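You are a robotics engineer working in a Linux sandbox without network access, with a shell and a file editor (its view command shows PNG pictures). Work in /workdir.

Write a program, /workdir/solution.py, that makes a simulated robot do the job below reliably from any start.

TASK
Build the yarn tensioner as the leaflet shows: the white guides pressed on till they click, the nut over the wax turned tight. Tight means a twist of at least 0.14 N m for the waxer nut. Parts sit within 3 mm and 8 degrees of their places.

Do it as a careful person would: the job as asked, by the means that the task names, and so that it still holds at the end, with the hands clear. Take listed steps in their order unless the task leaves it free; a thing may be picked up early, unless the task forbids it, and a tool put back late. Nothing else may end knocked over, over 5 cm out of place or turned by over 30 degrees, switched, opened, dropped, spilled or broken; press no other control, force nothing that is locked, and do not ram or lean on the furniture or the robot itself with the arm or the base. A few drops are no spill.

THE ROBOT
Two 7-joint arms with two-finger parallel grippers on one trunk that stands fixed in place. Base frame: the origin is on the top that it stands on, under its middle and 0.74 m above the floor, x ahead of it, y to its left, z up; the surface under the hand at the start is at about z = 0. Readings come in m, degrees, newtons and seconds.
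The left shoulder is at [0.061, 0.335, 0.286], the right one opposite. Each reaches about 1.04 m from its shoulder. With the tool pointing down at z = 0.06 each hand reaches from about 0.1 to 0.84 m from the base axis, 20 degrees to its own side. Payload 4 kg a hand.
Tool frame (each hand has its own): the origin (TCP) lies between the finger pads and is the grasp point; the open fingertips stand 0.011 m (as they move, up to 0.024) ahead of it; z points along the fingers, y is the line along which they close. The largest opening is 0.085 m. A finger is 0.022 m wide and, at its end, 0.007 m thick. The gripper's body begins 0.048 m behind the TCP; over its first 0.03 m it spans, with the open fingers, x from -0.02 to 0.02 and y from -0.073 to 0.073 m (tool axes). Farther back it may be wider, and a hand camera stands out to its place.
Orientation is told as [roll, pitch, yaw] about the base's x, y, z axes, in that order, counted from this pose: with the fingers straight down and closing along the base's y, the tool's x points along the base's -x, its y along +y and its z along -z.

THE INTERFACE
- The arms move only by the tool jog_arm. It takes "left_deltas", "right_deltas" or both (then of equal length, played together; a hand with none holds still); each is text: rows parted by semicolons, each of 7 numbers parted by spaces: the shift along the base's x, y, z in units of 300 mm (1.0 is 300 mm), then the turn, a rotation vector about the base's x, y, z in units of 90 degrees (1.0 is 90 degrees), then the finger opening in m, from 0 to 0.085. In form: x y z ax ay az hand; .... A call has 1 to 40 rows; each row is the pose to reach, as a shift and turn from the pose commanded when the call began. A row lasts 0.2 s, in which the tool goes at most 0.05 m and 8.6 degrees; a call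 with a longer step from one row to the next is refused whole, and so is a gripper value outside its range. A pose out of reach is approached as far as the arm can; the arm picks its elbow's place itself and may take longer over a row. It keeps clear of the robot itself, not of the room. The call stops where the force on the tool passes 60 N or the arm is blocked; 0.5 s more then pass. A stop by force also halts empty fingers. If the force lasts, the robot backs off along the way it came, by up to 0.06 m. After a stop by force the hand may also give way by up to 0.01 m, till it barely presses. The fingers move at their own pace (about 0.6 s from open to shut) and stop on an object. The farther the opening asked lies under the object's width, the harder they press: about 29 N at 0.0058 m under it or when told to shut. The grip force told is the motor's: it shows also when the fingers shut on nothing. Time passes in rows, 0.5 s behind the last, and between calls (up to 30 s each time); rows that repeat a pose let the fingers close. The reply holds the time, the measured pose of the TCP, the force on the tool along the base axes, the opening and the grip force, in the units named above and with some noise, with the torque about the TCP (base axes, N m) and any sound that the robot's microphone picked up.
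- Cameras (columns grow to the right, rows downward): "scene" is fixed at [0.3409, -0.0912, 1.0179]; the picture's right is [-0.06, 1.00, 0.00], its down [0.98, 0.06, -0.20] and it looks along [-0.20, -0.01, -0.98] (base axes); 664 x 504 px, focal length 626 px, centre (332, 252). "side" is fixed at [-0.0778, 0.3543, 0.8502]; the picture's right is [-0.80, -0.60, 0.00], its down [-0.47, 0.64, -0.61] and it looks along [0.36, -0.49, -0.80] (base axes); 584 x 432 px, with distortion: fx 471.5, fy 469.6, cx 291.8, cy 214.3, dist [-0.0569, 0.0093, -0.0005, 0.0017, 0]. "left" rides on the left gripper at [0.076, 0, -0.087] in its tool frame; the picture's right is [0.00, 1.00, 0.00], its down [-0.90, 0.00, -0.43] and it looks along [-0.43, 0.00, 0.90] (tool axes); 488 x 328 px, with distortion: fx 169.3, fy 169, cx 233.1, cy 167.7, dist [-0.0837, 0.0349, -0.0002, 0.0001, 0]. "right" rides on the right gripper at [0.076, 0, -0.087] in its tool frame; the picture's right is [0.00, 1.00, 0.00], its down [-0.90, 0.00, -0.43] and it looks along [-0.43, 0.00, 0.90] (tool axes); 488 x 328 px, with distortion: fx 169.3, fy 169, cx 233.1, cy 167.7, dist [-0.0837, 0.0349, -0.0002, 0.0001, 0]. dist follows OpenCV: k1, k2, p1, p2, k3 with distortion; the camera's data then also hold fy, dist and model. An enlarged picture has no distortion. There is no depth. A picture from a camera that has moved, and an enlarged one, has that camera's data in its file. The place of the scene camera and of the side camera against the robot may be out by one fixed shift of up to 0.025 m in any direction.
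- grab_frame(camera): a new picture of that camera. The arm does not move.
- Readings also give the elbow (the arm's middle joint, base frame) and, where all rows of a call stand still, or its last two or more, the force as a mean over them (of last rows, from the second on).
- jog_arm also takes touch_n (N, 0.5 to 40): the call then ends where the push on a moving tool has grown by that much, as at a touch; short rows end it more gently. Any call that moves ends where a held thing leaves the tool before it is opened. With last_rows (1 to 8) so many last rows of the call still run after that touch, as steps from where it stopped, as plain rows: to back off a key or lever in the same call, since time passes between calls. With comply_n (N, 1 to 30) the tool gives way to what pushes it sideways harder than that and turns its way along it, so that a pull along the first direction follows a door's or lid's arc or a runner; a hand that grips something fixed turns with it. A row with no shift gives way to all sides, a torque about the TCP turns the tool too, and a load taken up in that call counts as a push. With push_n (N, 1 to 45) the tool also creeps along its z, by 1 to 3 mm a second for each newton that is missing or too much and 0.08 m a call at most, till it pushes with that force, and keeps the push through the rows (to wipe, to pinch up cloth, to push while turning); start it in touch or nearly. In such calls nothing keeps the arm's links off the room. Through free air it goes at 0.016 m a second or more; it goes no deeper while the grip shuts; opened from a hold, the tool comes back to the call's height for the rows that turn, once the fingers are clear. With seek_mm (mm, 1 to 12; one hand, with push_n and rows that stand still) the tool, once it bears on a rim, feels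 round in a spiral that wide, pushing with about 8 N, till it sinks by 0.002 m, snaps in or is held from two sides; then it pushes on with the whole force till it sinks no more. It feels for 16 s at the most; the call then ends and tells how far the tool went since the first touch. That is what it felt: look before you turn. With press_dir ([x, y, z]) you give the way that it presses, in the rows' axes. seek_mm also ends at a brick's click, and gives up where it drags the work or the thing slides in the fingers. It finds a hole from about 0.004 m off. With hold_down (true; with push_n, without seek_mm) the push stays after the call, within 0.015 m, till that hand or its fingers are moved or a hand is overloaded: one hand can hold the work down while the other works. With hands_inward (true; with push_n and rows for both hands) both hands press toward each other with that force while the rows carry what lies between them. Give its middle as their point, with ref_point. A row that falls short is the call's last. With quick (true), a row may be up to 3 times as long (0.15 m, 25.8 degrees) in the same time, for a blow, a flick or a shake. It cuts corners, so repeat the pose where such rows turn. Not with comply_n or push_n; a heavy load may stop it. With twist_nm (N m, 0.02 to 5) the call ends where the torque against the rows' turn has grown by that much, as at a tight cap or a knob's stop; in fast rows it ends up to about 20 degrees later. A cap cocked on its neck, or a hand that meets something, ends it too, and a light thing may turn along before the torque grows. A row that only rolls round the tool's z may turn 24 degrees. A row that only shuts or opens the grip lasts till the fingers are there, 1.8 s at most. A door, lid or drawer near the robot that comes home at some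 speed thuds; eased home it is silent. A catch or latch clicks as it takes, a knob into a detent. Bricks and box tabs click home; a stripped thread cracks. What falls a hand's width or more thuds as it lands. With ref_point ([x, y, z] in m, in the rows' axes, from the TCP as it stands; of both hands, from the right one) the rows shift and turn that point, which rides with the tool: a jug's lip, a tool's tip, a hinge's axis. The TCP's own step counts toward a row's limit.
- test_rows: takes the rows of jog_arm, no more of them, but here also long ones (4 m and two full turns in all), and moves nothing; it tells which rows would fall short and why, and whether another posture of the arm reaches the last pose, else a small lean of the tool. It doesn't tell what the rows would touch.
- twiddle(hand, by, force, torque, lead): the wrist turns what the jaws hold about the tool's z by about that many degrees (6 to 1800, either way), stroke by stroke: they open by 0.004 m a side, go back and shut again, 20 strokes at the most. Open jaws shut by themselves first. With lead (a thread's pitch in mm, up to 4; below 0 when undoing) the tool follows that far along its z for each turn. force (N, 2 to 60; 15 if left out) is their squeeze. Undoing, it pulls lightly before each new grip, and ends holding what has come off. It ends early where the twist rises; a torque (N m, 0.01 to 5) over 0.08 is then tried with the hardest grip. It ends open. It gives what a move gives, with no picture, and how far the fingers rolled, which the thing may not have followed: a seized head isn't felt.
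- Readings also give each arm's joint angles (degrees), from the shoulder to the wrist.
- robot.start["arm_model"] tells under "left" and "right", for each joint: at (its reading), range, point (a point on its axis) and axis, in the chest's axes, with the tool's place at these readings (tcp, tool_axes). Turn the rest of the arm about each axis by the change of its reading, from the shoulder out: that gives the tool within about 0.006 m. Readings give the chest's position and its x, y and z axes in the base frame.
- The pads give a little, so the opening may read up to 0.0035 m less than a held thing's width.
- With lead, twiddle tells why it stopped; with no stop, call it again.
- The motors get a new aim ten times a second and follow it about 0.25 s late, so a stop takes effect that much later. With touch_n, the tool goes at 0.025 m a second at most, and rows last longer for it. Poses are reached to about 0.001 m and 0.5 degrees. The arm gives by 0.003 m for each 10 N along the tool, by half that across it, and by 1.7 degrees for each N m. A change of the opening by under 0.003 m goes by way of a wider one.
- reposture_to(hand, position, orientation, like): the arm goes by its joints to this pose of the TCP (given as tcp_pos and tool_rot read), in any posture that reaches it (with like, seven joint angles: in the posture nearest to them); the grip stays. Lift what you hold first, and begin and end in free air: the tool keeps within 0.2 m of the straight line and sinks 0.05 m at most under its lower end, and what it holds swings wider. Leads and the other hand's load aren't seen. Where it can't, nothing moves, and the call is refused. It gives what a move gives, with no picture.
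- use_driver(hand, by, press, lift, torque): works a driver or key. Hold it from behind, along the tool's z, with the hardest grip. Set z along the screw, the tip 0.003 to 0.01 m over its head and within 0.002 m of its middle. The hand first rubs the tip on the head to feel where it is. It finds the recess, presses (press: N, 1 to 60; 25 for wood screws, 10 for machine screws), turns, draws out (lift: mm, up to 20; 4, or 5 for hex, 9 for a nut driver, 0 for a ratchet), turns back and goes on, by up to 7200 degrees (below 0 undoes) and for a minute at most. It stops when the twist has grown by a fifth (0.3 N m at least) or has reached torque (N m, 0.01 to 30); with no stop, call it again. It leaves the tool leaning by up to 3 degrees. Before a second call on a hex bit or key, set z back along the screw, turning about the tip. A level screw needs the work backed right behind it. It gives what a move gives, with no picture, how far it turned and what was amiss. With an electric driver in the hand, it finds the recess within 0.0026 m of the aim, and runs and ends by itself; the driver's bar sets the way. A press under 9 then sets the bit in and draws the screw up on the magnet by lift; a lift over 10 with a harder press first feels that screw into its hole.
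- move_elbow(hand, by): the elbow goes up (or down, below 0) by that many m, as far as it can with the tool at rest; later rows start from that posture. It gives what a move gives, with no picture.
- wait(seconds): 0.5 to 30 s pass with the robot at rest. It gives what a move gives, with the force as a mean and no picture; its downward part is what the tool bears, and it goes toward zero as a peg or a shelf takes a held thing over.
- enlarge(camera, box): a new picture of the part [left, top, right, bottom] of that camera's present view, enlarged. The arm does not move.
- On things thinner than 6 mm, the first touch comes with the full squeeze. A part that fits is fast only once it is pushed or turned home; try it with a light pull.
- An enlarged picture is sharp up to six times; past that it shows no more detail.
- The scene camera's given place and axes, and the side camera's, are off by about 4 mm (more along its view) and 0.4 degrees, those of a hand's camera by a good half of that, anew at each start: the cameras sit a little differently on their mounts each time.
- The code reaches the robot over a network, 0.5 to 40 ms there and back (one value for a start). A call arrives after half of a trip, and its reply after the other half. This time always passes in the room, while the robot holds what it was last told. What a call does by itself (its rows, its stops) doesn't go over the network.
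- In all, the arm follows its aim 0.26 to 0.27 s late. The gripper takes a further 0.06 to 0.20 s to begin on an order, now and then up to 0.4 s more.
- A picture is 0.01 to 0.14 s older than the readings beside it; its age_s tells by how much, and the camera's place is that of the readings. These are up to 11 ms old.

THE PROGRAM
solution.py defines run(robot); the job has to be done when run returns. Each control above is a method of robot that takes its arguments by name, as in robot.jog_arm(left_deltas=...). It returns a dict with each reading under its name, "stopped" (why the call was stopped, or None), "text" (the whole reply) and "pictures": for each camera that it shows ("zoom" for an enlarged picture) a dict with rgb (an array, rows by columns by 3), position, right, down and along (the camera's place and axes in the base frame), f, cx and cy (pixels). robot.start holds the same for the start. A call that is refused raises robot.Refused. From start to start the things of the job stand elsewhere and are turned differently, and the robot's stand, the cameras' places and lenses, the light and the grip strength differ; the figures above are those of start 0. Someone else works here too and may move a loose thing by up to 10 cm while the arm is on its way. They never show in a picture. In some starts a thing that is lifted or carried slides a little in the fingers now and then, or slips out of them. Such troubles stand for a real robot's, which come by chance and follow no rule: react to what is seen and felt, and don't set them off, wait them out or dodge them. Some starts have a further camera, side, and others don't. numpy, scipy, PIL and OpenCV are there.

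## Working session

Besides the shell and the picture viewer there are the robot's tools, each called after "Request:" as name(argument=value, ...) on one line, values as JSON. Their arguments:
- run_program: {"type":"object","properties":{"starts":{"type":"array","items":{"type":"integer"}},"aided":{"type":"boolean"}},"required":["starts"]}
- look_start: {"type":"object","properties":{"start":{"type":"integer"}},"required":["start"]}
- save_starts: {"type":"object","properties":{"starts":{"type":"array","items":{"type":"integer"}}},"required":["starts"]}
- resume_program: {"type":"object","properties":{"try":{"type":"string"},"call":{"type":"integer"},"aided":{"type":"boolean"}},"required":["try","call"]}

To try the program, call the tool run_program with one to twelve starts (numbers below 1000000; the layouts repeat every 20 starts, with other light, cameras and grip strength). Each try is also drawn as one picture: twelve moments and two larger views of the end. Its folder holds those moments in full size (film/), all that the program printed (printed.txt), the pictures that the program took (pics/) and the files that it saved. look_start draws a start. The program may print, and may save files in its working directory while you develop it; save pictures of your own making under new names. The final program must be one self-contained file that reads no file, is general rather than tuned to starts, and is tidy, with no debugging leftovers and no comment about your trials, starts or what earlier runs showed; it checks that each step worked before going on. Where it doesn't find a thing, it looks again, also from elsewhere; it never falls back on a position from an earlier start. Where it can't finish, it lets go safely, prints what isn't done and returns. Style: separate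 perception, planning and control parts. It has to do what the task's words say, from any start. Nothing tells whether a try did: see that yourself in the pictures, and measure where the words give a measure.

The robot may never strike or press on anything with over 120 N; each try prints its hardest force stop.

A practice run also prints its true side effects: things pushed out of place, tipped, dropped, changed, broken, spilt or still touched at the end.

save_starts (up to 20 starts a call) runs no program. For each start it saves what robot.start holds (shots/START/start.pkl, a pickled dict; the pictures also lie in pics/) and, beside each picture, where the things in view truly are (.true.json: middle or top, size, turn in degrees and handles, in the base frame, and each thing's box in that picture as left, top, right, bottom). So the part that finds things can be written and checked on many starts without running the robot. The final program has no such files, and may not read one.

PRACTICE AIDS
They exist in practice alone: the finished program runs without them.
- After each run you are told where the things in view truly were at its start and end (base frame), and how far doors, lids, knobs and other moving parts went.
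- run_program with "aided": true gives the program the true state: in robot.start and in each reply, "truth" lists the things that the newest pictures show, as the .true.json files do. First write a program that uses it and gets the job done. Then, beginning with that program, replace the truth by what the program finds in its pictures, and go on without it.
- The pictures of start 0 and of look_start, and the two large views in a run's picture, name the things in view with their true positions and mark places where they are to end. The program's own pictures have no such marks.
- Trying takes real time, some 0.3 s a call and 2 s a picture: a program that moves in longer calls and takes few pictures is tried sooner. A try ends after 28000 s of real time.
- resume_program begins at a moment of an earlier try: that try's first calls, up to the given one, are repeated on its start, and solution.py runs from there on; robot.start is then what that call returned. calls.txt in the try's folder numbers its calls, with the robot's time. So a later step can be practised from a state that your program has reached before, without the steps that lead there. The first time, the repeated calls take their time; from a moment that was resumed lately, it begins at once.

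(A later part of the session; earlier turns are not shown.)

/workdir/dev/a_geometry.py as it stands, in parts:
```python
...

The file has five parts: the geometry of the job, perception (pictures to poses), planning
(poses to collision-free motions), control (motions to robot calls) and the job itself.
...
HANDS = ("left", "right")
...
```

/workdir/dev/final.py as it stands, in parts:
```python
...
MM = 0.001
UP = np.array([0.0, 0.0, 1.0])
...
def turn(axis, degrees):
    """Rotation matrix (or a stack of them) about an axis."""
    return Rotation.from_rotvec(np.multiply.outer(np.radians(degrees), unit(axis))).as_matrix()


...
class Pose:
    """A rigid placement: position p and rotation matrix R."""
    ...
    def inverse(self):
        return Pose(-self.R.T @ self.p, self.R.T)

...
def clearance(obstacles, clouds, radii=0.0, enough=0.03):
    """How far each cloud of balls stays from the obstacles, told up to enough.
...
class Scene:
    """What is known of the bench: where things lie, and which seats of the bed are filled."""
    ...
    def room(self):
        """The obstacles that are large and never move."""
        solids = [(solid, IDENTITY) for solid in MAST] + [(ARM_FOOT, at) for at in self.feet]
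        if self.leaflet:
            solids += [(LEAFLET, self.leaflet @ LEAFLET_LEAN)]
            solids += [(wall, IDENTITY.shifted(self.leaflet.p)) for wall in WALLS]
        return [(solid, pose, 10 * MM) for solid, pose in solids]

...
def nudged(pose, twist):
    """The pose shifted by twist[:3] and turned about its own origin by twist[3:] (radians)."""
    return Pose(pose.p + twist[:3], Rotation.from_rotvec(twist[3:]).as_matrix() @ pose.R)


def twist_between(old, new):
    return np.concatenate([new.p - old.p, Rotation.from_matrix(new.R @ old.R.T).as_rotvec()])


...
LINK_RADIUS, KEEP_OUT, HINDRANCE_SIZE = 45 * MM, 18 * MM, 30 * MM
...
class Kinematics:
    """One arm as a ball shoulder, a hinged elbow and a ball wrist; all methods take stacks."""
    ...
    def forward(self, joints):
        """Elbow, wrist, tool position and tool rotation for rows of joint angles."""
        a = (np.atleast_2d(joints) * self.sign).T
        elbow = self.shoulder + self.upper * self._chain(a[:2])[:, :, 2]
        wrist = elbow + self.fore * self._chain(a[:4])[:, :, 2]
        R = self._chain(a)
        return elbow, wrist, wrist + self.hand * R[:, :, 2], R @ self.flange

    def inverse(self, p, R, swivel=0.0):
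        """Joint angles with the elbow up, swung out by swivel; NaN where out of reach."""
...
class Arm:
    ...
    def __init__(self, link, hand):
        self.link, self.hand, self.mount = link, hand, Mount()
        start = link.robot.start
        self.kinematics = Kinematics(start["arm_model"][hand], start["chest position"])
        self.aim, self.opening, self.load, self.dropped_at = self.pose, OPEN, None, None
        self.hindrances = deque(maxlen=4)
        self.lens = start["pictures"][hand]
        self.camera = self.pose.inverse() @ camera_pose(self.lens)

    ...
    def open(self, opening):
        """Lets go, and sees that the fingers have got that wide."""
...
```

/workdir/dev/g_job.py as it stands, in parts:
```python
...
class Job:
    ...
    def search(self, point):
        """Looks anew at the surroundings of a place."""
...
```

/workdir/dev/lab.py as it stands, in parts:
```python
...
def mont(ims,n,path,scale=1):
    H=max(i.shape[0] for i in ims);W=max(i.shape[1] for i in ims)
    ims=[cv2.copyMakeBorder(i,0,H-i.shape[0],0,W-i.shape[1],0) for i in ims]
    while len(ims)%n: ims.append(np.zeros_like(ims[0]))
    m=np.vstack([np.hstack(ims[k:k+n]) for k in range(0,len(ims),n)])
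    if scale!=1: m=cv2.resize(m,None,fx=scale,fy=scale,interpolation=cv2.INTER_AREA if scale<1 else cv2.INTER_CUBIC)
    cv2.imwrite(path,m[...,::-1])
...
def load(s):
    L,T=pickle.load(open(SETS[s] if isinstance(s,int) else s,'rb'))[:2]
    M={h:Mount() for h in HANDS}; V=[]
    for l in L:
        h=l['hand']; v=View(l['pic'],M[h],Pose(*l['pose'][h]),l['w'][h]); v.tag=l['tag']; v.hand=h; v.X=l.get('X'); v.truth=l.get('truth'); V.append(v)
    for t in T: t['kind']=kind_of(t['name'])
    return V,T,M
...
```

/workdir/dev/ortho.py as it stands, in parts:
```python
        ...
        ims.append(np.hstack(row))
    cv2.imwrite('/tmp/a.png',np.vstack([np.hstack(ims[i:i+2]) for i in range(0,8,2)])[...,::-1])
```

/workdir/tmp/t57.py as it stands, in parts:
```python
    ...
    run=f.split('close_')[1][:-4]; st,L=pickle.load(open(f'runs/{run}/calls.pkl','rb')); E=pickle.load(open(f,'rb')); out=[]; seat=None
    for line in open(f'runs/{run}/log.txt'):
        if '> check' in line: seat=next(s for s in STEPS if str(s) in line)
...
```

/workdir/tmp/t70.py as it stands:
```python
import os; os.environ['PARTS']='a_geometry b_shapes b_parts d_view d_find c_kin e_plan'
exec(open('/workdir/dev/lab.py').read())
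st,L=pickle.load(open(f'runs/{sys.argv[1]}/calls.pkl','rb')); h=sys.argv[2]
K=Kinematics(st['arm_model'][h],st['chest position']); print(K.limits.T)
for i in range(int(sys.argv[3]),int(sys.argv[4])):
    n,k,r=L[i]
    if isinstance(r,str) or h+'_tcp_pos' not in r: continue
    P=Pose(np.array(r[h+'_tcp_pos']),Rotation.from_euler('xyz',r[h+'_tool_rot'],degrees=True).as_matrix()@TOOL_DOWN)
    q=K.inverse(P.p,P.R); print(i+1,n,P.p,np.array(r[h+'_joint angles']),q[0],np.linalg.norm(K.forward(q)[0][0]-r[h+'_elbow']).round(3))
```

View /workdir/runs/016_start158/film.png

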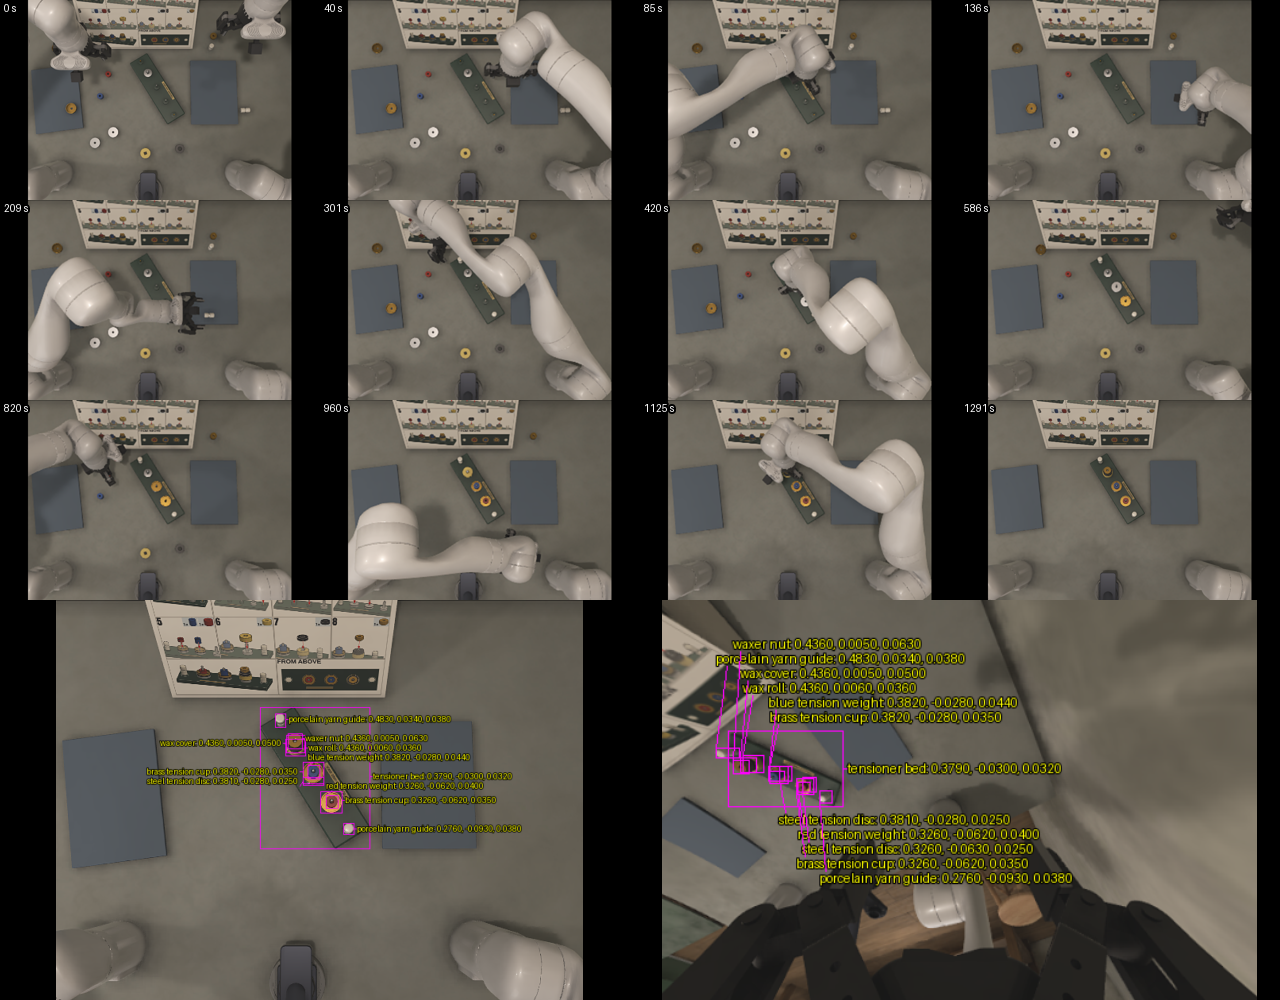

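```bash
cd /workdir; for s in 149 154 157 158; do echo == $s; grep -n -B7 -A14 "did not get the" runs/016_start$s/log.txt | grep -v "^[0-9]*-  *[a-z]* [a-z]*<\|fit_bed\|doubt" | cut -c1-210; done
```

```text
== 149
175- 457.4 #272  > fill  the red weight on the outer post
176- 457.4 #272   > look_closely  [419.4  90.3   8.5] 0.4200
177- 463.9 #276   = look_closely red weight<[419.8  91.1   8. ] z[0. 0. 1.] x-0.0>c0.72 
178- 463.9 #276   = plan_fitting T(right p0 g<[ 0.   0.  22.2] z[ 0.  0. -1.] x45.0> o38 goal<[295.1  52.3  64.7] z[ 0. -0. -1.] x-44.8> c2.4) 
179- 463.9 #276   > pick  T(right p0 g<[ 0.   0.  22.2] z[ 0.  0. -1.] x45.0> o38 goal<[295.1  52.3  64.7] z[ 0. -0. -1.] x-44.8> c2.4)
180- 466.7 #278    = fit_again <[419.5  91.3   8.1] z[ 0. -0.  1.] x-0.0> 
181- 469.2 #281       . jog_arm {'touch_n': 4} [419.5  91.8  29. ] F [0.1, -0.5, -0.9] M [0.03, 0.01, -0.04] R [-0.2, -0.2, -135.0]  w 0.0381 0.1   
182: 472.9 #282    ! pick the right fingers did not get the red weight
183- 472.9 #282   > recover 
184- 476.1 #284   > search  [419.8  91.1   8. ]
185- 488.7 #291    = find_parts  
186- 488.7 #291      loose 
193- 488.7 #291   > look_closely  [398.7 156.4   6.8] 0.4200
194- 495.7 #295   = look_closely red weight<[398.8 156.5   8.3] z[0. 0. 1.] x-0.0>c0.73 
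195- 495.7 #295   = plan_fitting T(left p0 g<[ 0.   0.  22.2] z[ 0.  0. -1.] x60.0> o38 goal<[295.1  52.3  64.7] z[ 0. -0. -1.] x-89.8> c2.2) 
196- 495.7 #295   > pick  T(left p0 g<[ 0.   0.  22.2] z[ 0.  0. -1.] x60.0> o38 goal<[295.1  52.3  64.7] z[ 0. -0. -1.] x-89.8> c2.2)
== 154
73- 210.2 #129  > fill  the steel disc on the outer post
74- 210.2 #129   > look_closely  [390.2 -29.3   1.5] 0.4200
75- 217.7 #134   = look_closely steel disc<[389.6 -29.4   3.3] z[-0. -0.  1.] x-0.0>c0.67 
76- 217.7 #134   = plan_fitting T(right p0 g<[ 0.   0.  18.9] z[ 0.  0. -1.] x90.0> o56 goal<[ 299.6 -108.4   42.4] z[-0.  0. -1.] x-45.8> c2.3) 
77- 217.7 #134   > pick  T(right p0 g<[ 0.   0.  18.9] z[ 0.  0. -1.] x90.0> o56 goal<[ 299.6 -108.4   42.4] z[-0.  0. -1.] x-45.8> c2.3)
78- 221.4 #136    = fit_again <[389.3 -29.6   3.5] z[-0.   -0.01  1.  ] x-0.0> 
79- 223.9 #139       . jog_arm {'touch_n': 4} [389.  -30.   23.3] F [0.7, -0.5, -0.2] M [0.01, -0.01, 0.01] R [0.2, 0.4, -90.1]  w 0.0564 0.0   
80: 227.6 #140    ! pick the right fingers did not get the steel disc
81- 227.6 #140   > recover 
82- 231.1 #142   > search  [389.6 -29.4   3.3]
83- 240.2 #149    = find_parts  (11s)
84- 240.2 #149      loose 
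== 157
180- 483.0 #273   > look_closely  [260.1 348.8  16.2] 0.4200
181- 489.9 #278   = look_closely brass cup<[259.7 348.6  15.2] z[0. 0. 1.] x-0.0>c0.68 
182- 489.9 #278   = plan_fitting T(right p0 g<[ 0.   0.  18.9] z[ 0.  0. -1.] x30.0> o56 goal<[195.9 -53.   56.3] z[ 0. -0. -1.] x-0.0> c3.2) 
183- 489.9 #278   > pick  T(right p0 g<[ 0.   0.  18.9] z[ 0.  0. -1.] x30.0> o56 goal<[195.9 -53.   56.3] z[ 0. -0. -1.] x-0.0> c3.2)
184- 501.2 #281    = fit_again <[258.9 349.4  15.5] z[0. 0. 1.] x-0.0> 
185- 503.7 #284       . jog_arm {'touch_n': 4} [258.7 348.7  35.4] F [0.3, 0.4, 0.1] M [-0.01, 0.0, 0.0] R [-0.1, -0.2, -150.1]  w 0.0564 0.1   
186: 507.4 #285    ! pick the right fingers did not get the brass cup
187- 507.4 #285   > recover 
188- 510.6 #287   > search  [259.7 348.6  15.2]
189- 526.4 #293       posture left (np.float64(0.05155640553703053), np.float64(43.65910303765099)) [-29.3 -10.5 -35.8 133.1  -7.4  55.6  98. ] [[ 14.36  -8.66  -0.   133.97  -0.01  54.67  85.63]]
190- 526.4 #294    = find_parts  
191- 526.4 #294      loose 
199- 526.4 #294   > look_closely  [258.5 274.5  16. ] 0.4200
200- 532.9 #298   = look_closely brass cup<[258.8 274.3  15.5] z[ 0. -0.  1.] x0.0>c0.66 
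== 158
277- 811.3 #423  > fill  the red weight on the outer post
278- 811.3 #423   > look_closely  [435.7 157.5   8. ] 0.4200
279- 817.7 #427   = look_closely red weight<[435.8 157.9   7.5] z[-0.  0.  1.] x0.0>c0.68 
280- 817.7 #427   = plan_fitting T(left p0 g<[ 0.   0.  22.2] z[ 0.  0. -1.] x-60.0> o38 goal<[327.1 -64.6  64.9] z[ 0.   -0.01 -1.  ] x31.7> c2.3) 
281- 817.7 #427   > pick  T(left p0 g<[ 0.   0.  22.2] z[ 0.  0. -1.] x-60.0> o38 goal<[327.1 -64.6  64.9] z[ 0.   -0.01 -1.  ] x31.7> c2.3)
282- 820.1 #429    = fit_again <[435.6 157.9   7.1] z[-0.  0.  1.] x0.0> 
283- 823.3 #432       . jog_arm {'touch_n': 4} [435.6 158.2  29.9] F [-0.4, 0.2, -0.3] M [-0.03, 0.03, 0.0] R [0.0, -0.1, 119.8]  w 0.0385 0.1   
284: 827.0 #433    ! pick the left fingers did not get the red weight
285- 827.0 #433   > recover 
286- 830.4 #435   > search  [435.8 157.9   7.5]
287- 841.1 #443    = find_parts  
288- 841.1 #443      loose 
295- 841.1 #443   > look_closely  [483.6 117.7   7.4] 0.4200
296- 848.1 #447   = look_closely red weight<[483.4 118.    7.6] z[-0.  0.  1.] x0.0>c0.72 
297- 848.1 #447   = plan_fitting T(left p0 g<[ 0.   0.  22.2] z[ 0.  0. -1.] x-30.0> o38 goal<[327.1 -64.6  64.9] z[ 0.   -0.01 -1.  ] x31.7> c2.3) 
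298- 848.1 #447   > pick  T(left p0 g<[ 0.   0.  22.2] z[ 0.  0. -1.] x-30.0> o38 goal<[327.1 -64.6  64.9] z[ 0.   -0.01 -1.  ] x31.7> c2.3)
```

```bash
cd /workdir; grep -n -B22 -A28 "cannot go to its seat" runs/016_start157/log.txt | grep -v "^[0-9]*-  *[a-z]* [a-z]*<\|fit_bed\|doubt" | cut -c1-210; echo; grep -n -B22 -A48 "did not get where" runs/016_start158/log.txt | grep -v "^[0-9]*-  *[a-z]* [a-z]*<\|fit_bed\|doubt" | cut -c1-250
```

```text
26-  88.5 #66   > fill  the porcelain guide on the pin by the outer post
27-  88.5 #66    > look_closely  [ 381.7 -122.6    9.7] 0.4200
28- 141.0 #77    = look_closely porcelain guide<[ 383.4 -123.4   10.2] z[0.11 0.99 0.  ] x-96.4>c0.62 (4s)
29- 141.0 #77    = plan_fitting T(left p60 g<[18.9  0.  12. ] z[-0.87 -0.   -0.5 ] x-180.0> o34 goal<[320.1 -35.   52.1] z[-0.   -0.87 -0.5 ] x-90.3> c5.4) 
30- 141.0 #77    > pick  T(left p60 g<[18.9  0.  12. ] z[-0.87 -0.   -0.5 ] x-180.0> o34 goal<[320.1 -35.   52.1] z[-0.   -0.87 -0.5 ] x-90.3> c5.4)
31- 149.9 #79     = fit_again <[ 383.7 -122.3   10.8] z[0.11 0.99 0.  ] x-96.7> 
32- 152.8 #82        . jog_arm {'touch_n': 4} [ 385.7 -110.1   29.6] F [1.4, -0.5, 0.0] M [-0.02, -0.02, 0.0] R [0.1, -29.8, -96.1]  w 0.0335 0.2   
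33- 156.5 #83    > lift 
34- 156.5 #84        . jog_arm {'touch_n': 8} [ 385.2 -110.6   41.5] F [-0.5, 0.4, -0.7] M [-0.02, 0.03, 0.01] R [0.1, -29.8, -96.1]  w 0.017 27.2   
35- 159.1 #86     = fit_held porcelain guide<[ 3.5  0.8 21.3] z[ 0.91  0.   -0.41] x-0.2>c0.57 
36- 159.1 #86    > thread  the porcelain guide on the pin by the outer post
37: 159.1 #86     ! thread it cannot go to its seat as it is held
38- 159.1 #86    > recover 
39- 159.1 #87        . jog_arm {'touch_n': 1.8} [ 385.3 -110.9   84.8] F [-0.2, -0.6, 0.2] M [0.02, -0.01, -0.01] R [0.1, -29.8, -96.1]  w 0.017 27.4   
40- 161.7 #87     = is_held_down False 
41- 161.7 #87     > put_aside 
42- 163.4 #88      > set_down  <[ 390.3 -181.5   34.1] z[ 0.46 -0.79 -0.41] x-59.9>
43- 172.2 #91          . jog_arm {'touch_n': 2.5} [ 390.3 -181.2   37.7] F [1.0, -1.2, 0.7] M [-0.06, -0.01, 0.0] R [0.4, 66.0, 120.4]  w 0.0154 20.4 stopped in row 12 (left hand): the force on the tool changed
44- 180.9 #95    > look_closely  [439.2 -69.7  20.4] 0.4200
45- 189.9 #101   = look_closely porcelain guide<[440.2 -69.6  19. ] z[ 0. -0.  1.] x-0.0>c0.69 
46- 189.9 #101   = plan_fitting T(left p0 g<[ 0.   0.  16.9] z[ 0.  0. -1.] x-90.0> o34 goal<[320.  -53.9  57.1] z[ 0. -0. -1.] x-135.2> c0.8) 
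47- 189.9 #101   > pick  T(left p0 g<[ 0.   0.  16.9] z[ 0.  0. -1.] x-90.0> o34 goal<[320.  -53.9  57.1] z[ 0. -0. -1.] x-135.2> c0.8)
48- 195.4 #103    = fit_again <[440.6 -69.7  19.9] z[-0. -0.  1.] x-0.0> 
49- 198.1 #106       . jog_arm {'touch_n': 4} [441.  -69.6  35.9] F [-0.8, 1.3, -0.4] M [-0.01, 0.0, 0.0] R [0.0, -0.1, 90.0]  w 0.0347 0.1   
50- 201.8 #107   > lift 
51- 201.8 #108       . jog_arm {'touch_n': 8} [440.2 -70.5  48.7] F [0.0, -0.1, -0.5] M [0.0, -0.01, 0.02] R [0.0, -0.1, 90.0]  w 0.018 26.9   
52- 204.4 #110    = fit_held porcelain guide<[ 0.3 -0.8 15.5] z[ 0. -0. -1.] x-0.0>c0.70 
53- 204.4 #110   > thread  the porcelain guide on the pin by the outer post
55- 209.9 #115    = fit_held porcelain guide<[-0.1 -1.1 14.6] z[ 0. -0. -1.] x-0.0>c0.62 
57- 209.9 #116    > lower  the porcelain guide on the pin by the outer post <[319.  -52.6  54.5] z[ 0.   -0.01 -1.  ] x-150.2> 0.0000
58- 211.4 #118        . jog_arm {'touch_n': 5} [318.6 -52.9  63.2] F [-1.8, 1.0, 0.9] M [0.06, 0.06, 0.03] R [-0.6, 0.2, 29.8]  w 0.018 26.6   
59- 214.1 #118    = lower True 
60- 214.1 #118   > press_home  the porcelain guide on the pin by the outer post 0
61- 214.1 #119       . jog_arm {'touch_n': 9} [318.2 -52.8  55.8] F [-0.8, -0.2, 0.6] M [0.06, 0.06, 0.01] R [-0.6, 0.2, 29.8]  w 0.018 27.7 stopped in row 13 (left hand): the force on the tool changed by as mu
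62- 221.7 #123   > check  the porcelain guide on the pin by the outer post
64- 225.0 #127    = find_on_post porcelain guide<[319.4 -53.7  40. ] z[-0.01 -0.    1.  ] x179.6>c0.77 
65- 225.0 #127   = check porcelain guide<[319.4 -53.7  40. ] z[-0.01 -0.    1.  ] x179.6>c0.77 

192- 526.3 #293    = find_parts  
193- 526.3 #293      loose 
201- 526.3 #293   > look_closely  [396.2 -60.   34.1] 0.4200
202- 548.0 #303   > search  [396.2 -60.   34.1]
203- 561.3 #309    = find_parts  
204- 561.3 #309      loose 
212- 561.3 #309   > look_closely  [ 586.2 -216.8   18.7] 0.3900
213- 570.9 #312       . jog_arm {} [ 563.2 -352.4   89.1] F [-1.4, 0.4, -0.6] M [-0.02, 0.0, -0.02] R [20.6, 39.0, -134.1]  w 0.0847 0.0 stopped in row 28 (right hand): the arm was blocked (upper arm on something outside); the commanded pose is no  
214: 579.2 #312    ! look_closely the right arm did not get where it was sent
215- 579.2 #312   > recover 
216- 585.5 #316       . reposture_to {} [ 233.1 -429.3  440.1] F [-0.4, -0.4, 0.5] M [-0.03, -0.01, 0.03] R [-0.2, -0.1, 150.1]  w 0.0847 0.1   
217- 589.9 #316   > look_closely  [361.8 -90.9  14.8] 0.3900
218- 600.0 #321   > look_closely  [389.  -73.2  33. ] 0.3900
219- 605.2 #325   > search_bench 
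220- 611.7 #327       posture right (np.float64(0.10534545374987658), np.float64(47.13636680768861)) [ 17.1 -19.1  28.4  95.1   9.  101.8 -18.2] [[-30.04 -14.99   0.    94.53  -0.   100.46   0.05]]
221- 672.0 #358       posture right (np.float64(0.06938799688397614), np.float64(41.149191942303695)) [  0.2 -14.3  32.9 130.3   8.6  61.9 -12.1] [[-40.95 -10.45  -0.   129.35  -0.    61.08   0.97]]
222- 680.4 #364    = find_boards [<[ 365.8 -251.4    0.2] z[-0.01  0.    1.  ] x89.7> <[340.6 353.5  -0. ] z[-0.    0.01  1.  ] x97.7>] 
223- 680.4 #364    = find_bed <[380.2 -32.8   0.4] z[-0.    0.01  1.  ] x31.6> 
224- 680.4 #364    = find_parts  (10s)
225- 680.4 #364      loose 
233- 680.4 #364   > look_closely  [536.3 268.5   5. ] 0.3600
234- 705.5 #369   = look_closely brass cup<[534.9 271.    4.8] z[-0.   -0.01  1.  ] x90.0>c0.42 
235- 705.5 #369   = plan_fitting T(left p0 g<[ 0.   0.  18.9] z[ 0.  0. -1.] x45.0> o56 goal<[382.6 -30.9  54.6] z[ 0.   -0.01 -1.  ] x31.6> c2.5) 
236- 705.5 #369   > pick  T(left p0 g<[ 0.   0.  18.9] z[ 0.  0. -1.] x45.0> o56 goal<[382.6 -30.9  54.6] z[ 0.   -0.01 -1.  ] x31.6> c2.5)
237- 719.6 #373    = fit_again <[536.2 269.5   5.5] z[-0.   -0.01  1.  ] x90.0> 
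238- 722.2 #376       . jog_arm {'touch_n': 4} [536.1 269.6  24.3] F [-0.6, 1.2, 0.8] M [-0.02, -0.03, -0.01] R [0.2, 0.2, -45.0]  w 0.0562 0.0   
239- 726.0 #377   > lift 
240- 726.0 #378       . jog_arm {'touch_n': 8} [535.5 269.2  36.6] F [0.5, 0.2, -0.5] M [0.03, -0.02, 0.02] R [0.2, 0.2, -45.0]  w 0.0399 19.7   
241- 728.7 #380    = fit_held brass cup<[-0.1 -0.8 19.1] z[ 0.02 -0.   -1.  ] x0.0>c0.72 
242- 728.7 #380   > thread  the brass cup on the middle post
243- 728.7 #381       . jog_arm {} [465.3  66.8 139.2] F [-0.2, -0.3, -0.4] M [-0.06, 0.03, -0.03] R [0.4, 0.7, -109.9]  w 0.031 0.2 stopped in row 15 (left hand): the held thing left the tool; the commanded pose is now the measured one thud 
244- 732.2 #381    ! thread the brass cup has left the left fingers
245- 732.2 #381   > recover 
246- 733.1 #382   > search  [465.3  66.8 139.2]
247- 745.2 #391    = find_parts  (3s)
248- 745.2 #391      loose 
256- 745.2 #391   > look_closely  [512.3 160.4   4. ] 0.4200
257- 765.4 #397   = look_closely brass cup<[512.5 160.1   5.5] z[0. 0. 1.] x-0.0>c0.68 
258- 765.4 #397   = plan_fitting T(left p0 g<[ 0.   0.  18.9] z[ 0.  0. -1.] x-165.0> o56 goal<[382.6 -30.9  54.6] z[ 0.   -0.01 -1.  ] x31.6> c2.6) 
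259- 765.4 #397   > pick  T(left p0 g<[ 0.   0.  18.9] z[ 0.  0. -1.] x-165.0> o56 goal<[382.6 -30.9  54.6] z[ 0.   -0.01 -1.  ] x31.6> c2.6)
260- 778.9 #401    = fit_again <[512.2 160.6   5.2] z[-0.  0.  1.] x0.0> 
261- 781.5 #404       . jog_arm {'touch_n': 4} [513.5 161.6  23.9] F [0.7, -0.5, -0.9] M [0.03, 0.01, -0.01] R [0.0, 0.0, 14.8]  w 0.0558 0.1   
262- 785.2 #405   > lift 
```

```bash
cd /workdir; ls shots | head -50 | tr '\n' ' '; ls shots/3/pics; cat > tmp/t71.py <<'E'
exec(open('/workdir/dev/lab.py').read())
ims=[]
for d in sorted(glob.glob(sys.argv[1])):
    im=cv2.imread(d+'/film.png')[...,::-1]; c=im[600:760,56:584].copy(); cv2.putText(c,d[-3:],(2,150),0,.6,(255,255,255)); ims.append(c)
mont(ims,3,'tmp/a.png')
E
python tmp/t71.py 'runs/016_*'; ls runs/016_start158/film
```

```text
0 1 10 11 12 13 14 15 16 17 18 19 2 3 4 5 6 7 8 9 000_left.json
000_left.png
000_left.true.json
000_right.json
000_right.png
000_right.true.json
000_scene.json
000_scene.png
000_scene.true.json
000_side.json
000_side.png
000_side.true.json
00_0s.png
01_40s.png
02_85s.png
03_136s.png
04_209s.png
05_301s.png
06_420s.png
07_586s.png
08_820s.png
09_960s.png
10_1125s.png
11_1291s.png
```

```bash
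cd /workdir; sed -n '1,8p;165,212p' runs/016_start158/log.txt | cut -c1-220; python tmp/t70.py 016_start158 right 290 318; grep -c "blocked" runs/01[3456]*/log.txt | grep -v ":0"
```

```text
   0.0 #3       . reposture_to {} [259.8 330.1 340.1] F [1.0, 0.0, -0.3] M [0.01, -0.01, 0.02] R [0.1, -0.2, 179.9]  w 0.0853 0.0   
   8.1 #4       . reposture_to {} [ 260.1 -329.8  340.2] F [-0.5, -0.4, 0.1] M [0.01, 0.0, -0.02] R [0.2, 0.0, 180.0]  w 0.0849 0.1   
  27.9 #22   = find_leaflet <[542.  41.   0.] z[0. 0. 1.] x-90.0> 
  49.0 #43   = find_boards [<[ 364.8 -250.    -0. ] z[-0. -0.  1.] x90.1> <[341.  354.7  -0. ] z[-0.    0.01  1.  ] x97.8>] 
  49.0 #43   = find_bed <[379.2 -30.2   2.2] z[ 0. -0.  1.] x31.8> 
  49.0 #43   > calibrate  right
  66.3 #54    = fit_bed fit<[379.1 -30.3   0.7] z[-0.  0.  1.] x31.7>s0.65 
  66.3 #54     mount [-2.39 -1.12  1.28 -0.68  5.03  4.47] [0.45 0.27 0.27 0.96 1.86 3.11]
 460.5 #253   > thread  the brass cup on the outer post
 464.8 #255    = fit_bed fit<[379.4 -30.2   1.1] z[0. 0. 1.] x31.7>s0.73 
 466.2 #257    = fit_held brass cup<[-0.4  0.4 19.4] z[ 0. -0. -1.] x0.3>c0.69 
 466.2 #258    = fit_bed fit<[379.4 -30.3   1. ] z[0. 0. 1.] x31.7>s0.69 
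 466.2 #258    > lower  the brass cup on the outer post <[326.7 -62.2  55.3] z[ 0. -0. -1.] x32.0> 0.0006
 467.9 #260        . jog_arm {'touch_n': 5} [327.1 -62.1  83. ] F [-0.4, 0.1, 0.1] M [0.02, 0.0, 0.0] R [0.2, 0.1, -148.1]  w 0.0398 16.8   
 470.6 #261        . jog_arm {'touch_n': 7} [326.3 -61.6  55.6] F [0.0, 0.4, -1.4] M [0.01, 0.01, 0.01] R [0.2, 0.1, -148.1]  w 0.0398 17.4   
 474.0 #261    = lower True 
 476.9 #263   > check  the brass cup on the outer post
 480.1 #267    = fit_bed fit<[379.7 -30.4   1.1] z[-0.  0.  1.] x31.6>s0.63 
 480.1 #267    = find_on_post brass cup<[326.5 -62.3  35.2] z[0. 0. 1.] x31.6>c0.75 
 480.1 #267   = check brass cup<[326.5 -62.3  35.2] z[0. 0. 1.] x31.6>c0.75 
 480.1 #267  > fill  the brass cup on the middle post
 480.1 #267   > look_closely  [541.9 362.8   4.7] 0.4200
 496.1 #274   = look_closely brass cup<[541.7 362.7   4.9] z[-0.  0.  1.] x0.0>c0.64 
 496.1 #274   = plan_fitting T(left p0 g<[ 0.   0.  18.9] z[ 0.  0. -1.] x-60.0> o56 goal<[382.2 -28.7  55.3] z[ 0. -0. -1.] x31.6> c2.0) 
 496.1 #274   > pick  T(left p0 g<[ 0.   0.  18.9] z[ 0.  0. -1.] x-60.0> o56 goal<[382.2 -28.7  55.3] z[ 0. -0. -1.] x31.6> c2.0)
 499.2 #276    = fit_again <[541.6 362.8   4.8] z[-0.  0.  1.] x0.0> 
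 501.6 #279       . jog_arm {'touch_n': 4} [541.4 362.2  23.9] F [-0.6, -0.2, -0.4] M [-0.03, 0.0, -0.03] R [-0.1, 0.0, 120.0]  w 0.0563 0.0   
 505.1 #280   > lift 
 505.1 #281       . jog_arm {'touch_n': 8} [541.5 362.1  35.6] F [0.1, -0.1, -0.9] M [0.03, 0.03, 0.0] R [-0.1, 0.0, 120.0]  w 0.0397 19.9   
 507.8 #283    = fit_held brass cup<[-0.7  0.6 18.5] z[-0.01  0.   -1.  ] x-0.0>c0.75 
 507.8 #283   > thread  the brass cup on the middle post
 507.8 #284       . jog_arm {} [515.1 169.6 140.8] F [-1.1, -0.5, 0.8] M [0.1, -0.02, 0.01] R [0.2, 0.1, 160.7]  w 0.0321 0.0 stopped in row 14 (left hand): the held thing left the tool; the commanded pose is now the mea
 511.2 #284    ! thread the brass cup has left the left fingers
 511.2 #284   > recover 
 512.1 #285   > search  [515.1 169.6 140.8]
 526.3 #293    = find_parts  
 526.3 #293      loose 
              wax cover<[ 149.2 -116.     5.1] z[-0.  0.  1.] x0.0>c0.78 
              wax roll<[134.7  11.8  10.3] z[0. 0. 1.] x-0.0>c0.71 
              waxer nut<[ 588.4 -253.3    7.9] z[ 0. -0.  1.] x0.0>c0.68 
              red weight<[435.8 158.    9.7] z[ 0.06 -0.04  1.  ] x89.7>c0.62 
              blue weight<[347.8 187.6  12. ] z[-0.  0.  1.] x0.0>c0.70 
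              brass cup<[396.2 -60.   34.1] z[ 0.52 -0.85 -0.  ] x-61.3>c0.43 
   doubt ['[535.8 268.9   4. ]']
 526.3 #293   > look_closely  [396.2 -60.   34.1] 0.4200
 548.0 #303   > search  [396.2 -60.   34.1]
 561.3 #309    = find_parts  
 561.3 #309      loose 
              wax cover<[ 149.2 -116.     5.1] z[-0.  0.  1.] x0.0>c0.78 
              wax roll<[134.7  11.8  10.3] z[0. 0. 1.] x-0.0>c0.71 
              waxer nut<[ 588.4 -253.3    7.9] z[ 0. -0.  1.] x0.0>c0.68 
              red weight<[435.8 158.    9.7] z[ 0.06 -0.04  1.  ] x89.7>c0.62 
              blue weight<[347.8 187.6  12. ] z[-0.  0.  1.] x0.0>c0.70 
              brass cup<[ 586.2 -216.8   18.7] z[-0.66 -0.65  0.39] x44.6>c0.33 
   doubt ['[361.8 -90.9  14.8]', '[389.  -73.2  33. ]', '[359.6 -92.7  34.7]', '[326.6 -65.2  29.1]']
 561.3 #309   > look_closely  [ 586.2 -216.8   18.7] 0.3900
[[-175. -126. -175.    2.  -90. -117. -175.]
 [ 175.  126.  175.  145.   90.  117.  175.]]
291 jog_arm [ 0.24 -0.43  0.44] [  2.3 -17.1  20.1  95.2   5.9 100.6 -11.8] [-30.03 -14.94  -0.    94.72  -0.09 100.02   0.03] 0.069
292 move_elbow [ 0.24 -0.43  0.44] [  2.3 -17.1  20.1  95.2   5.9 100.6 -11.8] [-30.02 -14.93  -0.    94.71  -0.09 100.01   0.01] 0.069
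294 jog_arm [ 0.23 -0.43  0.44] [  2.3 -17.1  20.2  95.2   5.9 100.6 -11.8] [-30.07 -14.95  -0.    94.72  -0.09 100.02   0.07] 0.069
295 move_elbow [ 0.24 -0.43  0.44] [  2.3 -17.1  20.1  95.2   5.9 100.6 -11.8] [-30.02 -14.93  -0.    94.71  -0.09 100.01   0.01] 0.068
297 jog_arm [ 0.24 -0.43  0.44] [  2.3 -17.1  20.1  95.2   5.9 100.6 -11.8] [-30.02 -14.93  -0.    94.71  -0.09 100.01   0.01] 0.074
299 jog_arm [ 0.24 -0.43  0.44] [  2.3 -17.1  20.1  95.2   5.9 100.6 -11.8] [-30.02 -14.93  -0.    94.71  -0.09 100.01   0.01] 0.074
300 move_elbow [ 0.24 -0.43  0.44] [  2.3 -17.1  20.1  95.2   5.9 100.6 -11.8] [-30.03 -14.94  -0.    94.7   -0.09 100.04   0.03] 0.074
302 jog_arm [ 0.24 -0.43  0.44] [  2.2 -17.1  20.1  95.2   5.9 100.6 -11.8] [-30.02 -14.93  -0.    94.71  -0.09 100.01   0.01] 0.074
304 jog_arm [ 0.24 -0.43  0.44] [  2.2 -17.1  20.1  95.2   5.9 100.6 -11.8] [-30.02 -14.93  -0.    94.71  -0.09 100.01   0.01] 0.074
306 jog_arm [ 0.24 -0.43  0.44] [  2.2 -17.1  20.1  95.2   5.9 100.6 -11.8] [-30.03 -14.94  -0.    94.72  -0.09 100.02   0.03] 0.074
308 jog_arm [ 0.24 -0.43  0.44] [  2.2 -17.1  20.1  95.2   5.9 100.6 -11.8] [-30.03 -14.94  -0.    94.72  -0.09 100.02   0.03] 0.074
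310 jog_arm [ 0.24 -0.43  0.44] [  2.2 -17.1  20.1  95.2   5.9 100.6 -11.8] [-30.02 -14.93  -0.    94.71  -0.09 100.01   0.01] 0.074
311 move_elbow [ 0.24 -0.43  0.44] [  2.2 -17.1  20.1  95.2   5.9 100.6 -11.8] [-30.03 -14.94  -0.    94.72  -0.09 100.02   0.03] 0.074
312 jog_arm [ 0.56 -0.35  0.09] [-49.   49.5 -49.1 131.8 -19.4 -28.8  83.1] [-14.58  36.66  -0.   132.93  36.68 -34.61  14.46] 0.195
313 jog_arm [ 0.56 -0.35  0.09] [-49.   49.4 -49.1 131.8 -19.5 -28.8  83.1] [-14.57  36.66  -0.   132.96  36.65 -34.62  14.48] 0.195
314 jog_arm [ 0.56 -0.35  0.13] [-50.6  41.  -50.3 130.5 -22.3 -20.4  81.4] [-14.7   29.24   0.   131.66  46.32 -28.08   3.33] 0.173
315 jog_arm [ 0.56 -0.35  0.35] [-59.3   6.2 -48.3 110.3 -29.6  29.5  72.7] [-14.52   3.06  -0.   111.48 -39.3   32.32  80.59] 0.036
316 reposture_to [ 0.23 -0.43  0.44] [-29.  -15.    1.   94.5   0.1 100.6   0. ] [-30.15 -15.01  -0.    94.52  -0.19 100.58   0.23] 0.008
317 jog_arm [ 0.37 -0.09  0.11] [ 22.6  28.9 -20.  112.9  14.6  40.9 -71.6] [ 37.32  27.08  -0.   113.51   0.14  39.72 -57.61] 0.057
runs/014_start103/log.txt:5
runs/014_start110/log.txt:7
runs/016_start158/log.txt:1
```

View /workdir/runs/016_start158/film/07_586s.png

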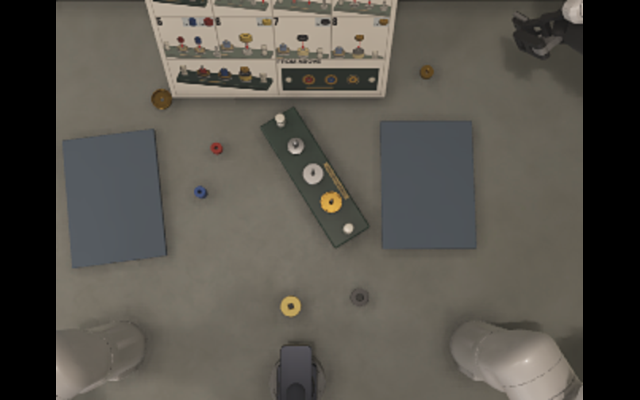

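```bash
cd /workdir; sed -n 1,105p dev/a_geometry.py; cat > tmp/t72.py <<'E'
# collect jog moves: start joints, path, end joints
import os; os.environ['PARTS']='a_geometry b_shapes b_parts d_view d_find c_kin e_plan'
exec(open('/workdir/dev/lab.py').read())
out=[]
for d in sorted(glob.glob('runs/01[56]_*/calls.pkl')):
    try: st,L=pickle.load(open(d,'rb'))
    except Exception as e: print(d,e); continue
    last=dict(st)
    for i,(n,k,r) in enumerate(L):
        if isinstance(r,str): continue
        if n=='jog_arm':
            h=[h for h in HANDS if h+'_deltas' in k][0]
            rows=np.array([[float(x) for x in row.split()] for row in k[h+'_deltas'].split(';')])
            if np.abs(rows[:,:6]).max()>.25:
                out.append(dict(run=d.split('/')[1],i=i+1,h=h,rows=rows[:,:6]*np.repeat([.3,np.pi/2],3),q0=last[h+'_joint angles'],q1=r[h+'_joint angles'],stopped=r['stopped'],dt=r['time_s']-last['time_s'],model=st['arm_model'][h],chest=st['chest position'],e1=r[h+'_elbow']))
        last.update({a:b for a,b in r.items() if a!='pictures'})
pickle.dump(out,open('tmp/moves.pkl','wb')); print(len(out))
E
python tmp/t72.py
```

```text
"""Builds the yarn tensioner of the leaflet with a two-armed robot.

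The file has five parts: the geometry of the job, perception (pictures to poses), planning
(poses to collision-free motions), control (motions to robot calls) and the job itself.
Lengths are in m and angles in degrees, in the robot's base frame unless a name says otherwise.
"""
from collections import deque
from contextlib import suppress
from dataclasses import dataclass, field
from functools import cached_property, lru_cache
from itertools import chain, islice, product

import cv2
import numpy as np
from numpy.lib.stride_tricks import sliding_window_view
from scipy.linalg import block_diag
from scipy.sparse.csgraph import dijkstra
from scipy.spatial.transform import Rotation

# ======================================================================================
# Geometry
# ======================================================================================

MM = 0.001
UP = np.array([0.0, 0.0, 1.0])
TOOL_DOWN = np.diag([-1.0, 1.0, -1.0])
HANDS = ("left", "right")


def unit(v):
    v = np.asarray(v, float)
    return v / np.maximum(np.linalg.norm(v, axis=-1, keepdims=True), 1e-12)


def turn(axis, degrees):
    """Rotation matrix (or a stack of them) about an axis."""
    return Rotation.from_rotvec(np.multiply.outer(np.radians(degrees), unit(axis))).as_matrix()


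def turn_between(a, b):
    """The smallest rotation that takes direction a to direction b."""
    axis = np.cross(a, b)
    if np.linalg.norm(axis) < 1e-9:
        axis = frame_about(a)[:, 0]
    return turn(axis, angle_between(a, b))


def angle_between(a, b):
    return np.degrees(np.arccos(np.clip(np.sum(unit(a) * unit(b), axis=-1), -1, 1)))


def turn_size(a, b):
    """The angle of the rotation between two orientations."""
    return np.degrees(Rotation.from_matrix(a @ np.swapaxes(b, -1, -2)).magnitude())


def heading(degrees):
    a = np.radians(degrees)
    return np.stack([np.cos(a), np.sin(a), np.zeros_like(a)], axis=-1)


def frame_about(z, x_hint=None):
    """A right-handed frame with the given z axis and its x axis nearest to the hint."""
    z = unit(z)
    if x_hint is None:
        x_hint = np.eye(3)[np.argmin(np.abs(z))]
    y = unit(np.cross(z, x_hint))
    return np.column_stack([np.cross(y, z), y, z])


@dataclass(frozen=True, eq=False)
class Pose:
    """A rigid placement: position p and rotation matrix R."""
    p: np.ndarray
    R: np.ndarray

    def __matmul__(self, other):
        return Pose(self.p + self.R @ other.p, self.R @ other.R)

    def inverse(self):
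        return Pose(-self.R.T @ self.p, self.R.T)

    def apply(self, points):
        return np.asarray(points) @ self.R.T + self.p

    def local(self, points):
        return (np.asarray(points) - self.p) @ self.R

    def shifted(self, by):
        return Pose(self.p + by, self.R)

    @property
    def axis(self):
        return self.R[:, 2]


IDENTITY = Pose(np.zeros(3), np.eye(3))
FLIP = Pose(np.zeros(3), np.diag([1.0, -1.0, -1.0]))


def spun(degrees):
    """The pose that only turns about z."""
    return Pose(np.zeros(3), turn(UP, degrees))


2025
```

```bash
cd /workdir; grep -n "def nudged" -A12 dev/*.py | grep -v final | head -30; cat > tmp/t73.py <<'E'
import os; os.environ['PARTS']='a_geometry b_shapes b_parts d_view d_find c_kin e_plan'
exec(open('/workdir/dev/lab.py').read())
M=[m for m in pickle.load(open('tmp/moves.pkl','rb')) if not m['stopped']]
def jac(K,q):
    _,_,p,R=K.forward(q+np.vstack([np.zeros(7),np.eye(7)*.01]))
    return Pose(p[0],R[0]),np.hstack([p[1:]-p[0],Rotation.from_matrix(R[1:]@R[0].T).as_rotvec()]).T/np.radians(.01)
def sim(m,W=np.ones(7),sub=2,lam=0):
    K=m['K']; q=np.array(m['q0'],float); P0=jac(K,q)[0]; prev=P0
    for row in m['rows']:
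        G=nudged(P0,row)
        for s in range(sub):
            g=nudged(prev,twist_between(prev,G)*(s+1)/sub)
            P,J=jac(K,q); J=J*W
            q=q+np.degrees(W*(J.T@np.linalg.solve(J@J.T+(lam**2+1e-6)*np.eye(6),twist_between(P,g))))
        prev=G
    return q
for m in M: m['K']=Kinematics(m['model'],m['chest'])
if __name__=='__main__':
  E=[]
  for m in M[::4]:
    K=m['K']; q=sim(m); e1,_,p,R=K.forward(m['q1']); e0,_,p0,R0=K.forward(m['q0'])
    E.append([np.linalg.norm(K.forward(q)[0]-e1),np.linalg.norm(K.forward(K.inverse(p,R))[0]-e1),np.linalg.norm(K.forward(K.inverse(p0,R0))[0]-e0),len(m['rows'])])
  E=np.array(E); print(np.nanpercentile(E,[50,75,90,97,99,100],axis=0).T)
  for m in M:
    if m['run']=='016_start158' and m['i']==317: print(sim(m),m['q1'])
E
time python tmp/t73.py
```

```text
dev/d_view.py:7:def nudged(pose, twist):
dev/d_view.py-8-    """The pose shifted by twist[:3] and turned about its own origin by twist[3:] (radians)."""
dev/d_view.py-9-    return Pose(pose.p + twist[:3], Rotation.from_rotvec(twist[3:]).as_matrix() @ pose.R)
dev/d_view.py-10-
dev/d_view.py-11-
dev/d_view.py-12-def twist_between(old, new):
dev/d_view.py-13-    return np.concatenate([new.p - old.p, Rotation.from_matrix(new.R @ old.R.T).as_rotvec()])
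dev/d_view.py-14-
dev/d_view.py-15-
dev/d_view.py-16-def leeway(shift, rotation, R=np.eye(3)):
dev/d_view.py-17-    """The information matrix of a pose known to so many mm and degrees along the axes R."""
dev/d_view.py-18-    weights = 1 / np.concatenate([np.multiply(shift, MM * np.ones(3)),
dev/d_view.py-19-                                  np.radians(rotation) * np.ones(3)]) ** 2
--
[[ 0.    0.01  0.01  0.02  0.03  0.44]
 [ 0.04  0.07  0.11  0.15  0.19  0.26]
 [ 0.03  0.05  0.06  0.08  0.09  0.17]
 [16.   24.   38.   38.   40.   40.  ]]
[ 20.1   28.38 -23.01 113.92  16.28  40.71 -73.04] [22.6, 28.9, -20.0, 112.9, 14.6, 40.9, -71.6]
real	0m8.051s
user	0m8.073s
sys	0m0.035s
```

```bash
cd /workdir; cat > tmp/t74.py <<'E'
exec(open('tmp/t73.py').read().split("if __name__")[0].replace(" if not m['stopped']",""))
import re
def track(m,lam=.03):
    K=m['K']; q=np.array(m['q0'],float); P0=jac(K,q)[0]; Q=[]
    for row in m['rows']:
        G=nudged(P0,row)
        for s in (.5,1):
            P,J=jac(K,q); q=q+s*np.degrees(J.T@np.linalg.solve(J@J.T+lam**2*np.eye(6),twist_between(P,G)))
        Q.append(q)
    return np.array(Q)
def links(K,Q):
    elbow,wrist,p,R=K.forward(Q); upper=K.shoulder*.6+elbow*.4
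    return np.concatenate([np.linspace(a,b,10,axis=1) for a,b in((upper,elbow),(elbow,wrist))],axis=1)
SC={}
def scene(run):
    if run not in SC:
        t=open(f'runs/{run}/log.txt').read(); g=re.search(r'find_leaflet <\[([^\]]*)\].* x(\S+)>',t)
        sc=Scene([]); sc.leaflet=Pose(np.array(g[1].split(),float)*MM,turn(UP,float(g[2]))); SC[run]=sc.room()
    return SC[run]
names='mast0 mast1 mast2 leaflet wallR wallB shelf'.split()
if __name__=='__main__':
  for lam in (.01,.03,.06):
    print(lam,np.percentile([np.linalg.norm(m['K'].forward(track(m,lam)[-1])[0]-m['K'].forward(m['q1'])[0])*1e3 for m in M[::4] if not m['stopped']],[50,90,97,99,100]))
  rows=[]
  for m in M:
    K=m['K']; Q=track(m); _,_,p,R=K.forward(Q); Qp=K.inverse(p,R); L=links(K,Q); Lp=links(K,Qp)
    for n,o in zip(names,scene(m['run'])):
        c=clearance([o],L,LINK_RADIUS,.3); cp=clearance([o],Lp,LINK_RADIUS,.3); i=c.argmin()
        if c[i]<.04 and c[i]<cp[i]-.015: rows.append((round(c[i]*1e3),round(cp[i]*1e3),n,m['run'],m['i'],m['h'],i,len(c),round(np.linalg.norm(L[i,9]-Lp[i,9]),2),bool(m['stopped'])))
  for r in sorted(rows)[:60]: print(*r)
E
time python tmp/t74.py
```

```text
0.01 [  5.     9.74  14.4   20.44 429.97]
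0.03 [  5.04   9.69  14.26  19.13 433.14]
0.06 [  5.03   9.89  14.45  19.31 434.38]
-81 51 mast2 015_start137 284 right 33 37 0.14 False
-75 36 mast2 015_start127 189 left 4 10 0.12 False
-71 72 mast2 015_start129 108 right 25 30 0.17 False
-65 17 mast2 015_start121 182 right 18 19 0.17 False
-32 12 mast2 016_start146 439 left 15 16 0.06 False
-32 12 mast2 016_start146 443 left 15 16 0.06 False
-32 12 mast2 016_start146 447 left 15 16 0.06 False
-32 12 mast2 016_start146 451 left 15 16 0.06 False
-31 12 mast2 016_start146 423 left 15 16 0.06 False
-31 12 mast2 016_start146 431 left 16 17 0.06 False
-31 13 mast2 016_start146 455 left 10 11 0.06 False
-30 12 mast2 016_start146 419 left 15 16 0.05 False
-30 13 mast2 016_start146 427 left 15 16 0.06 False
-30 13 mast2 016_start146 435 left 15 16 0.06 False
-28 13 mast2 016_start146 411 left 15 16 0.05 False
-28 13 mast2 016_start146 415 left 15 16 0.05 False
-28 14 mast2 016_start146 453 left 0 30 0.05 True
-27 12 mast2 016_start146 403 left 15 16 0.05 False
-27 13 mast2 016_start146 407 left 15 16 0.05 False
-27 14 mast2 016_start146 445 left 0 30 0.05 False
-27 14 mast2 016_start146 449 left 0 30 0.05 False
-27 80 mast2 016_start146 260 left 26 27 0.11 False
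-26 12 mast2 016_start146 399 left 15 16 0.05 False
-26 13 mast2 016_start146 417 left 0 30 0.05 False
-26 14 mast2 016_start146 425 left 0 30 0.05 False
-26 14 mast2 016_start146 429 left 0 30 0.05 False
-26 14 mast2 016_start146 433 left 0 30 0.05 False
-26 14 mast2 016_start146 437 left 0 30 0.05 False
-26 14 mast2 016_start146 441 left 0 30 0.05 False
-26 18 mast2 015_start121 185 right 0 25 0.09 False
-25 12 mast2 016_start146 395 left 15 16 0.05 False
-25 14 mast2 016_start146 421 left 0 30 0.05 False
-24 10 mast2 016_start146 380 left 15 16 0.05 False
-24 14 mast2 016_start146 413 left 0 30 0.05 False
-24 30 mast2 016_start151 416 left 0 11 0.06 False
-23 14 mast2 016_start146 409 left 0 30 0.05 False
-23 16 mast2 016_start156 118 left 0 15 0.06 False
-23 27 mast2 016_start151 414 left 5 8 0.06 False
-23 53 mast2 015_start127 196 left 20 22 0.12 False
-22 13 mast2 016_start146 391 left 15 16 0.04 False
-22 15 mast2 016_start146 405 left 0 30 0.05 False
-22 68 mast2 016_start154 70 left 14 16 0.09 False
-21 14 mast2 016_start146 397 left 0 30 0.04 False
-21 14 mast2 016_start146 401 left 0 30 0.05 False
-20 12 mast2 016_start146 387 left 0 30 0.04 False
-19 14 mast2 016_start146 393 left 0 30 0.04 False
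-16 64 mast2 015_start127 121 right 21 22 0.08 False
-15 73 mast2 015_start121 88 left 17 20 0.1 False
-8 30 mast2 016_start151 418 left 8 15 0.05 False
-6 72 mast2 015_start121 118 left 16 17 0.08 False
-5 104 mast2 016_start142 247 left 17 18 0.11 False
1 122 wallB 016_start158 315 right 0 17 0.16 False
4 36 mast2 016_start151 427 left 0 15 0.04 False
5 34 mast2 016_start157 508 left 13 14 0.06 False
6 33 mast2 016_start157 512 left 13 14 0.06 False
6 35 mast2 016_start157 500 left 13 14 0.06 False
7 35 mast2 016_start157 492 left 0 27 0.06 False
7 36 mast2 016_start157 496 left 13 14 0.06 False
7 38 mast2 016_start157 396 left 7 8 0.07 False
8 33 mast2 016_start157 516 left 14 15 0.05 False
real	0m46.355s
user	0m45.757s
sys	0m0.091s
```

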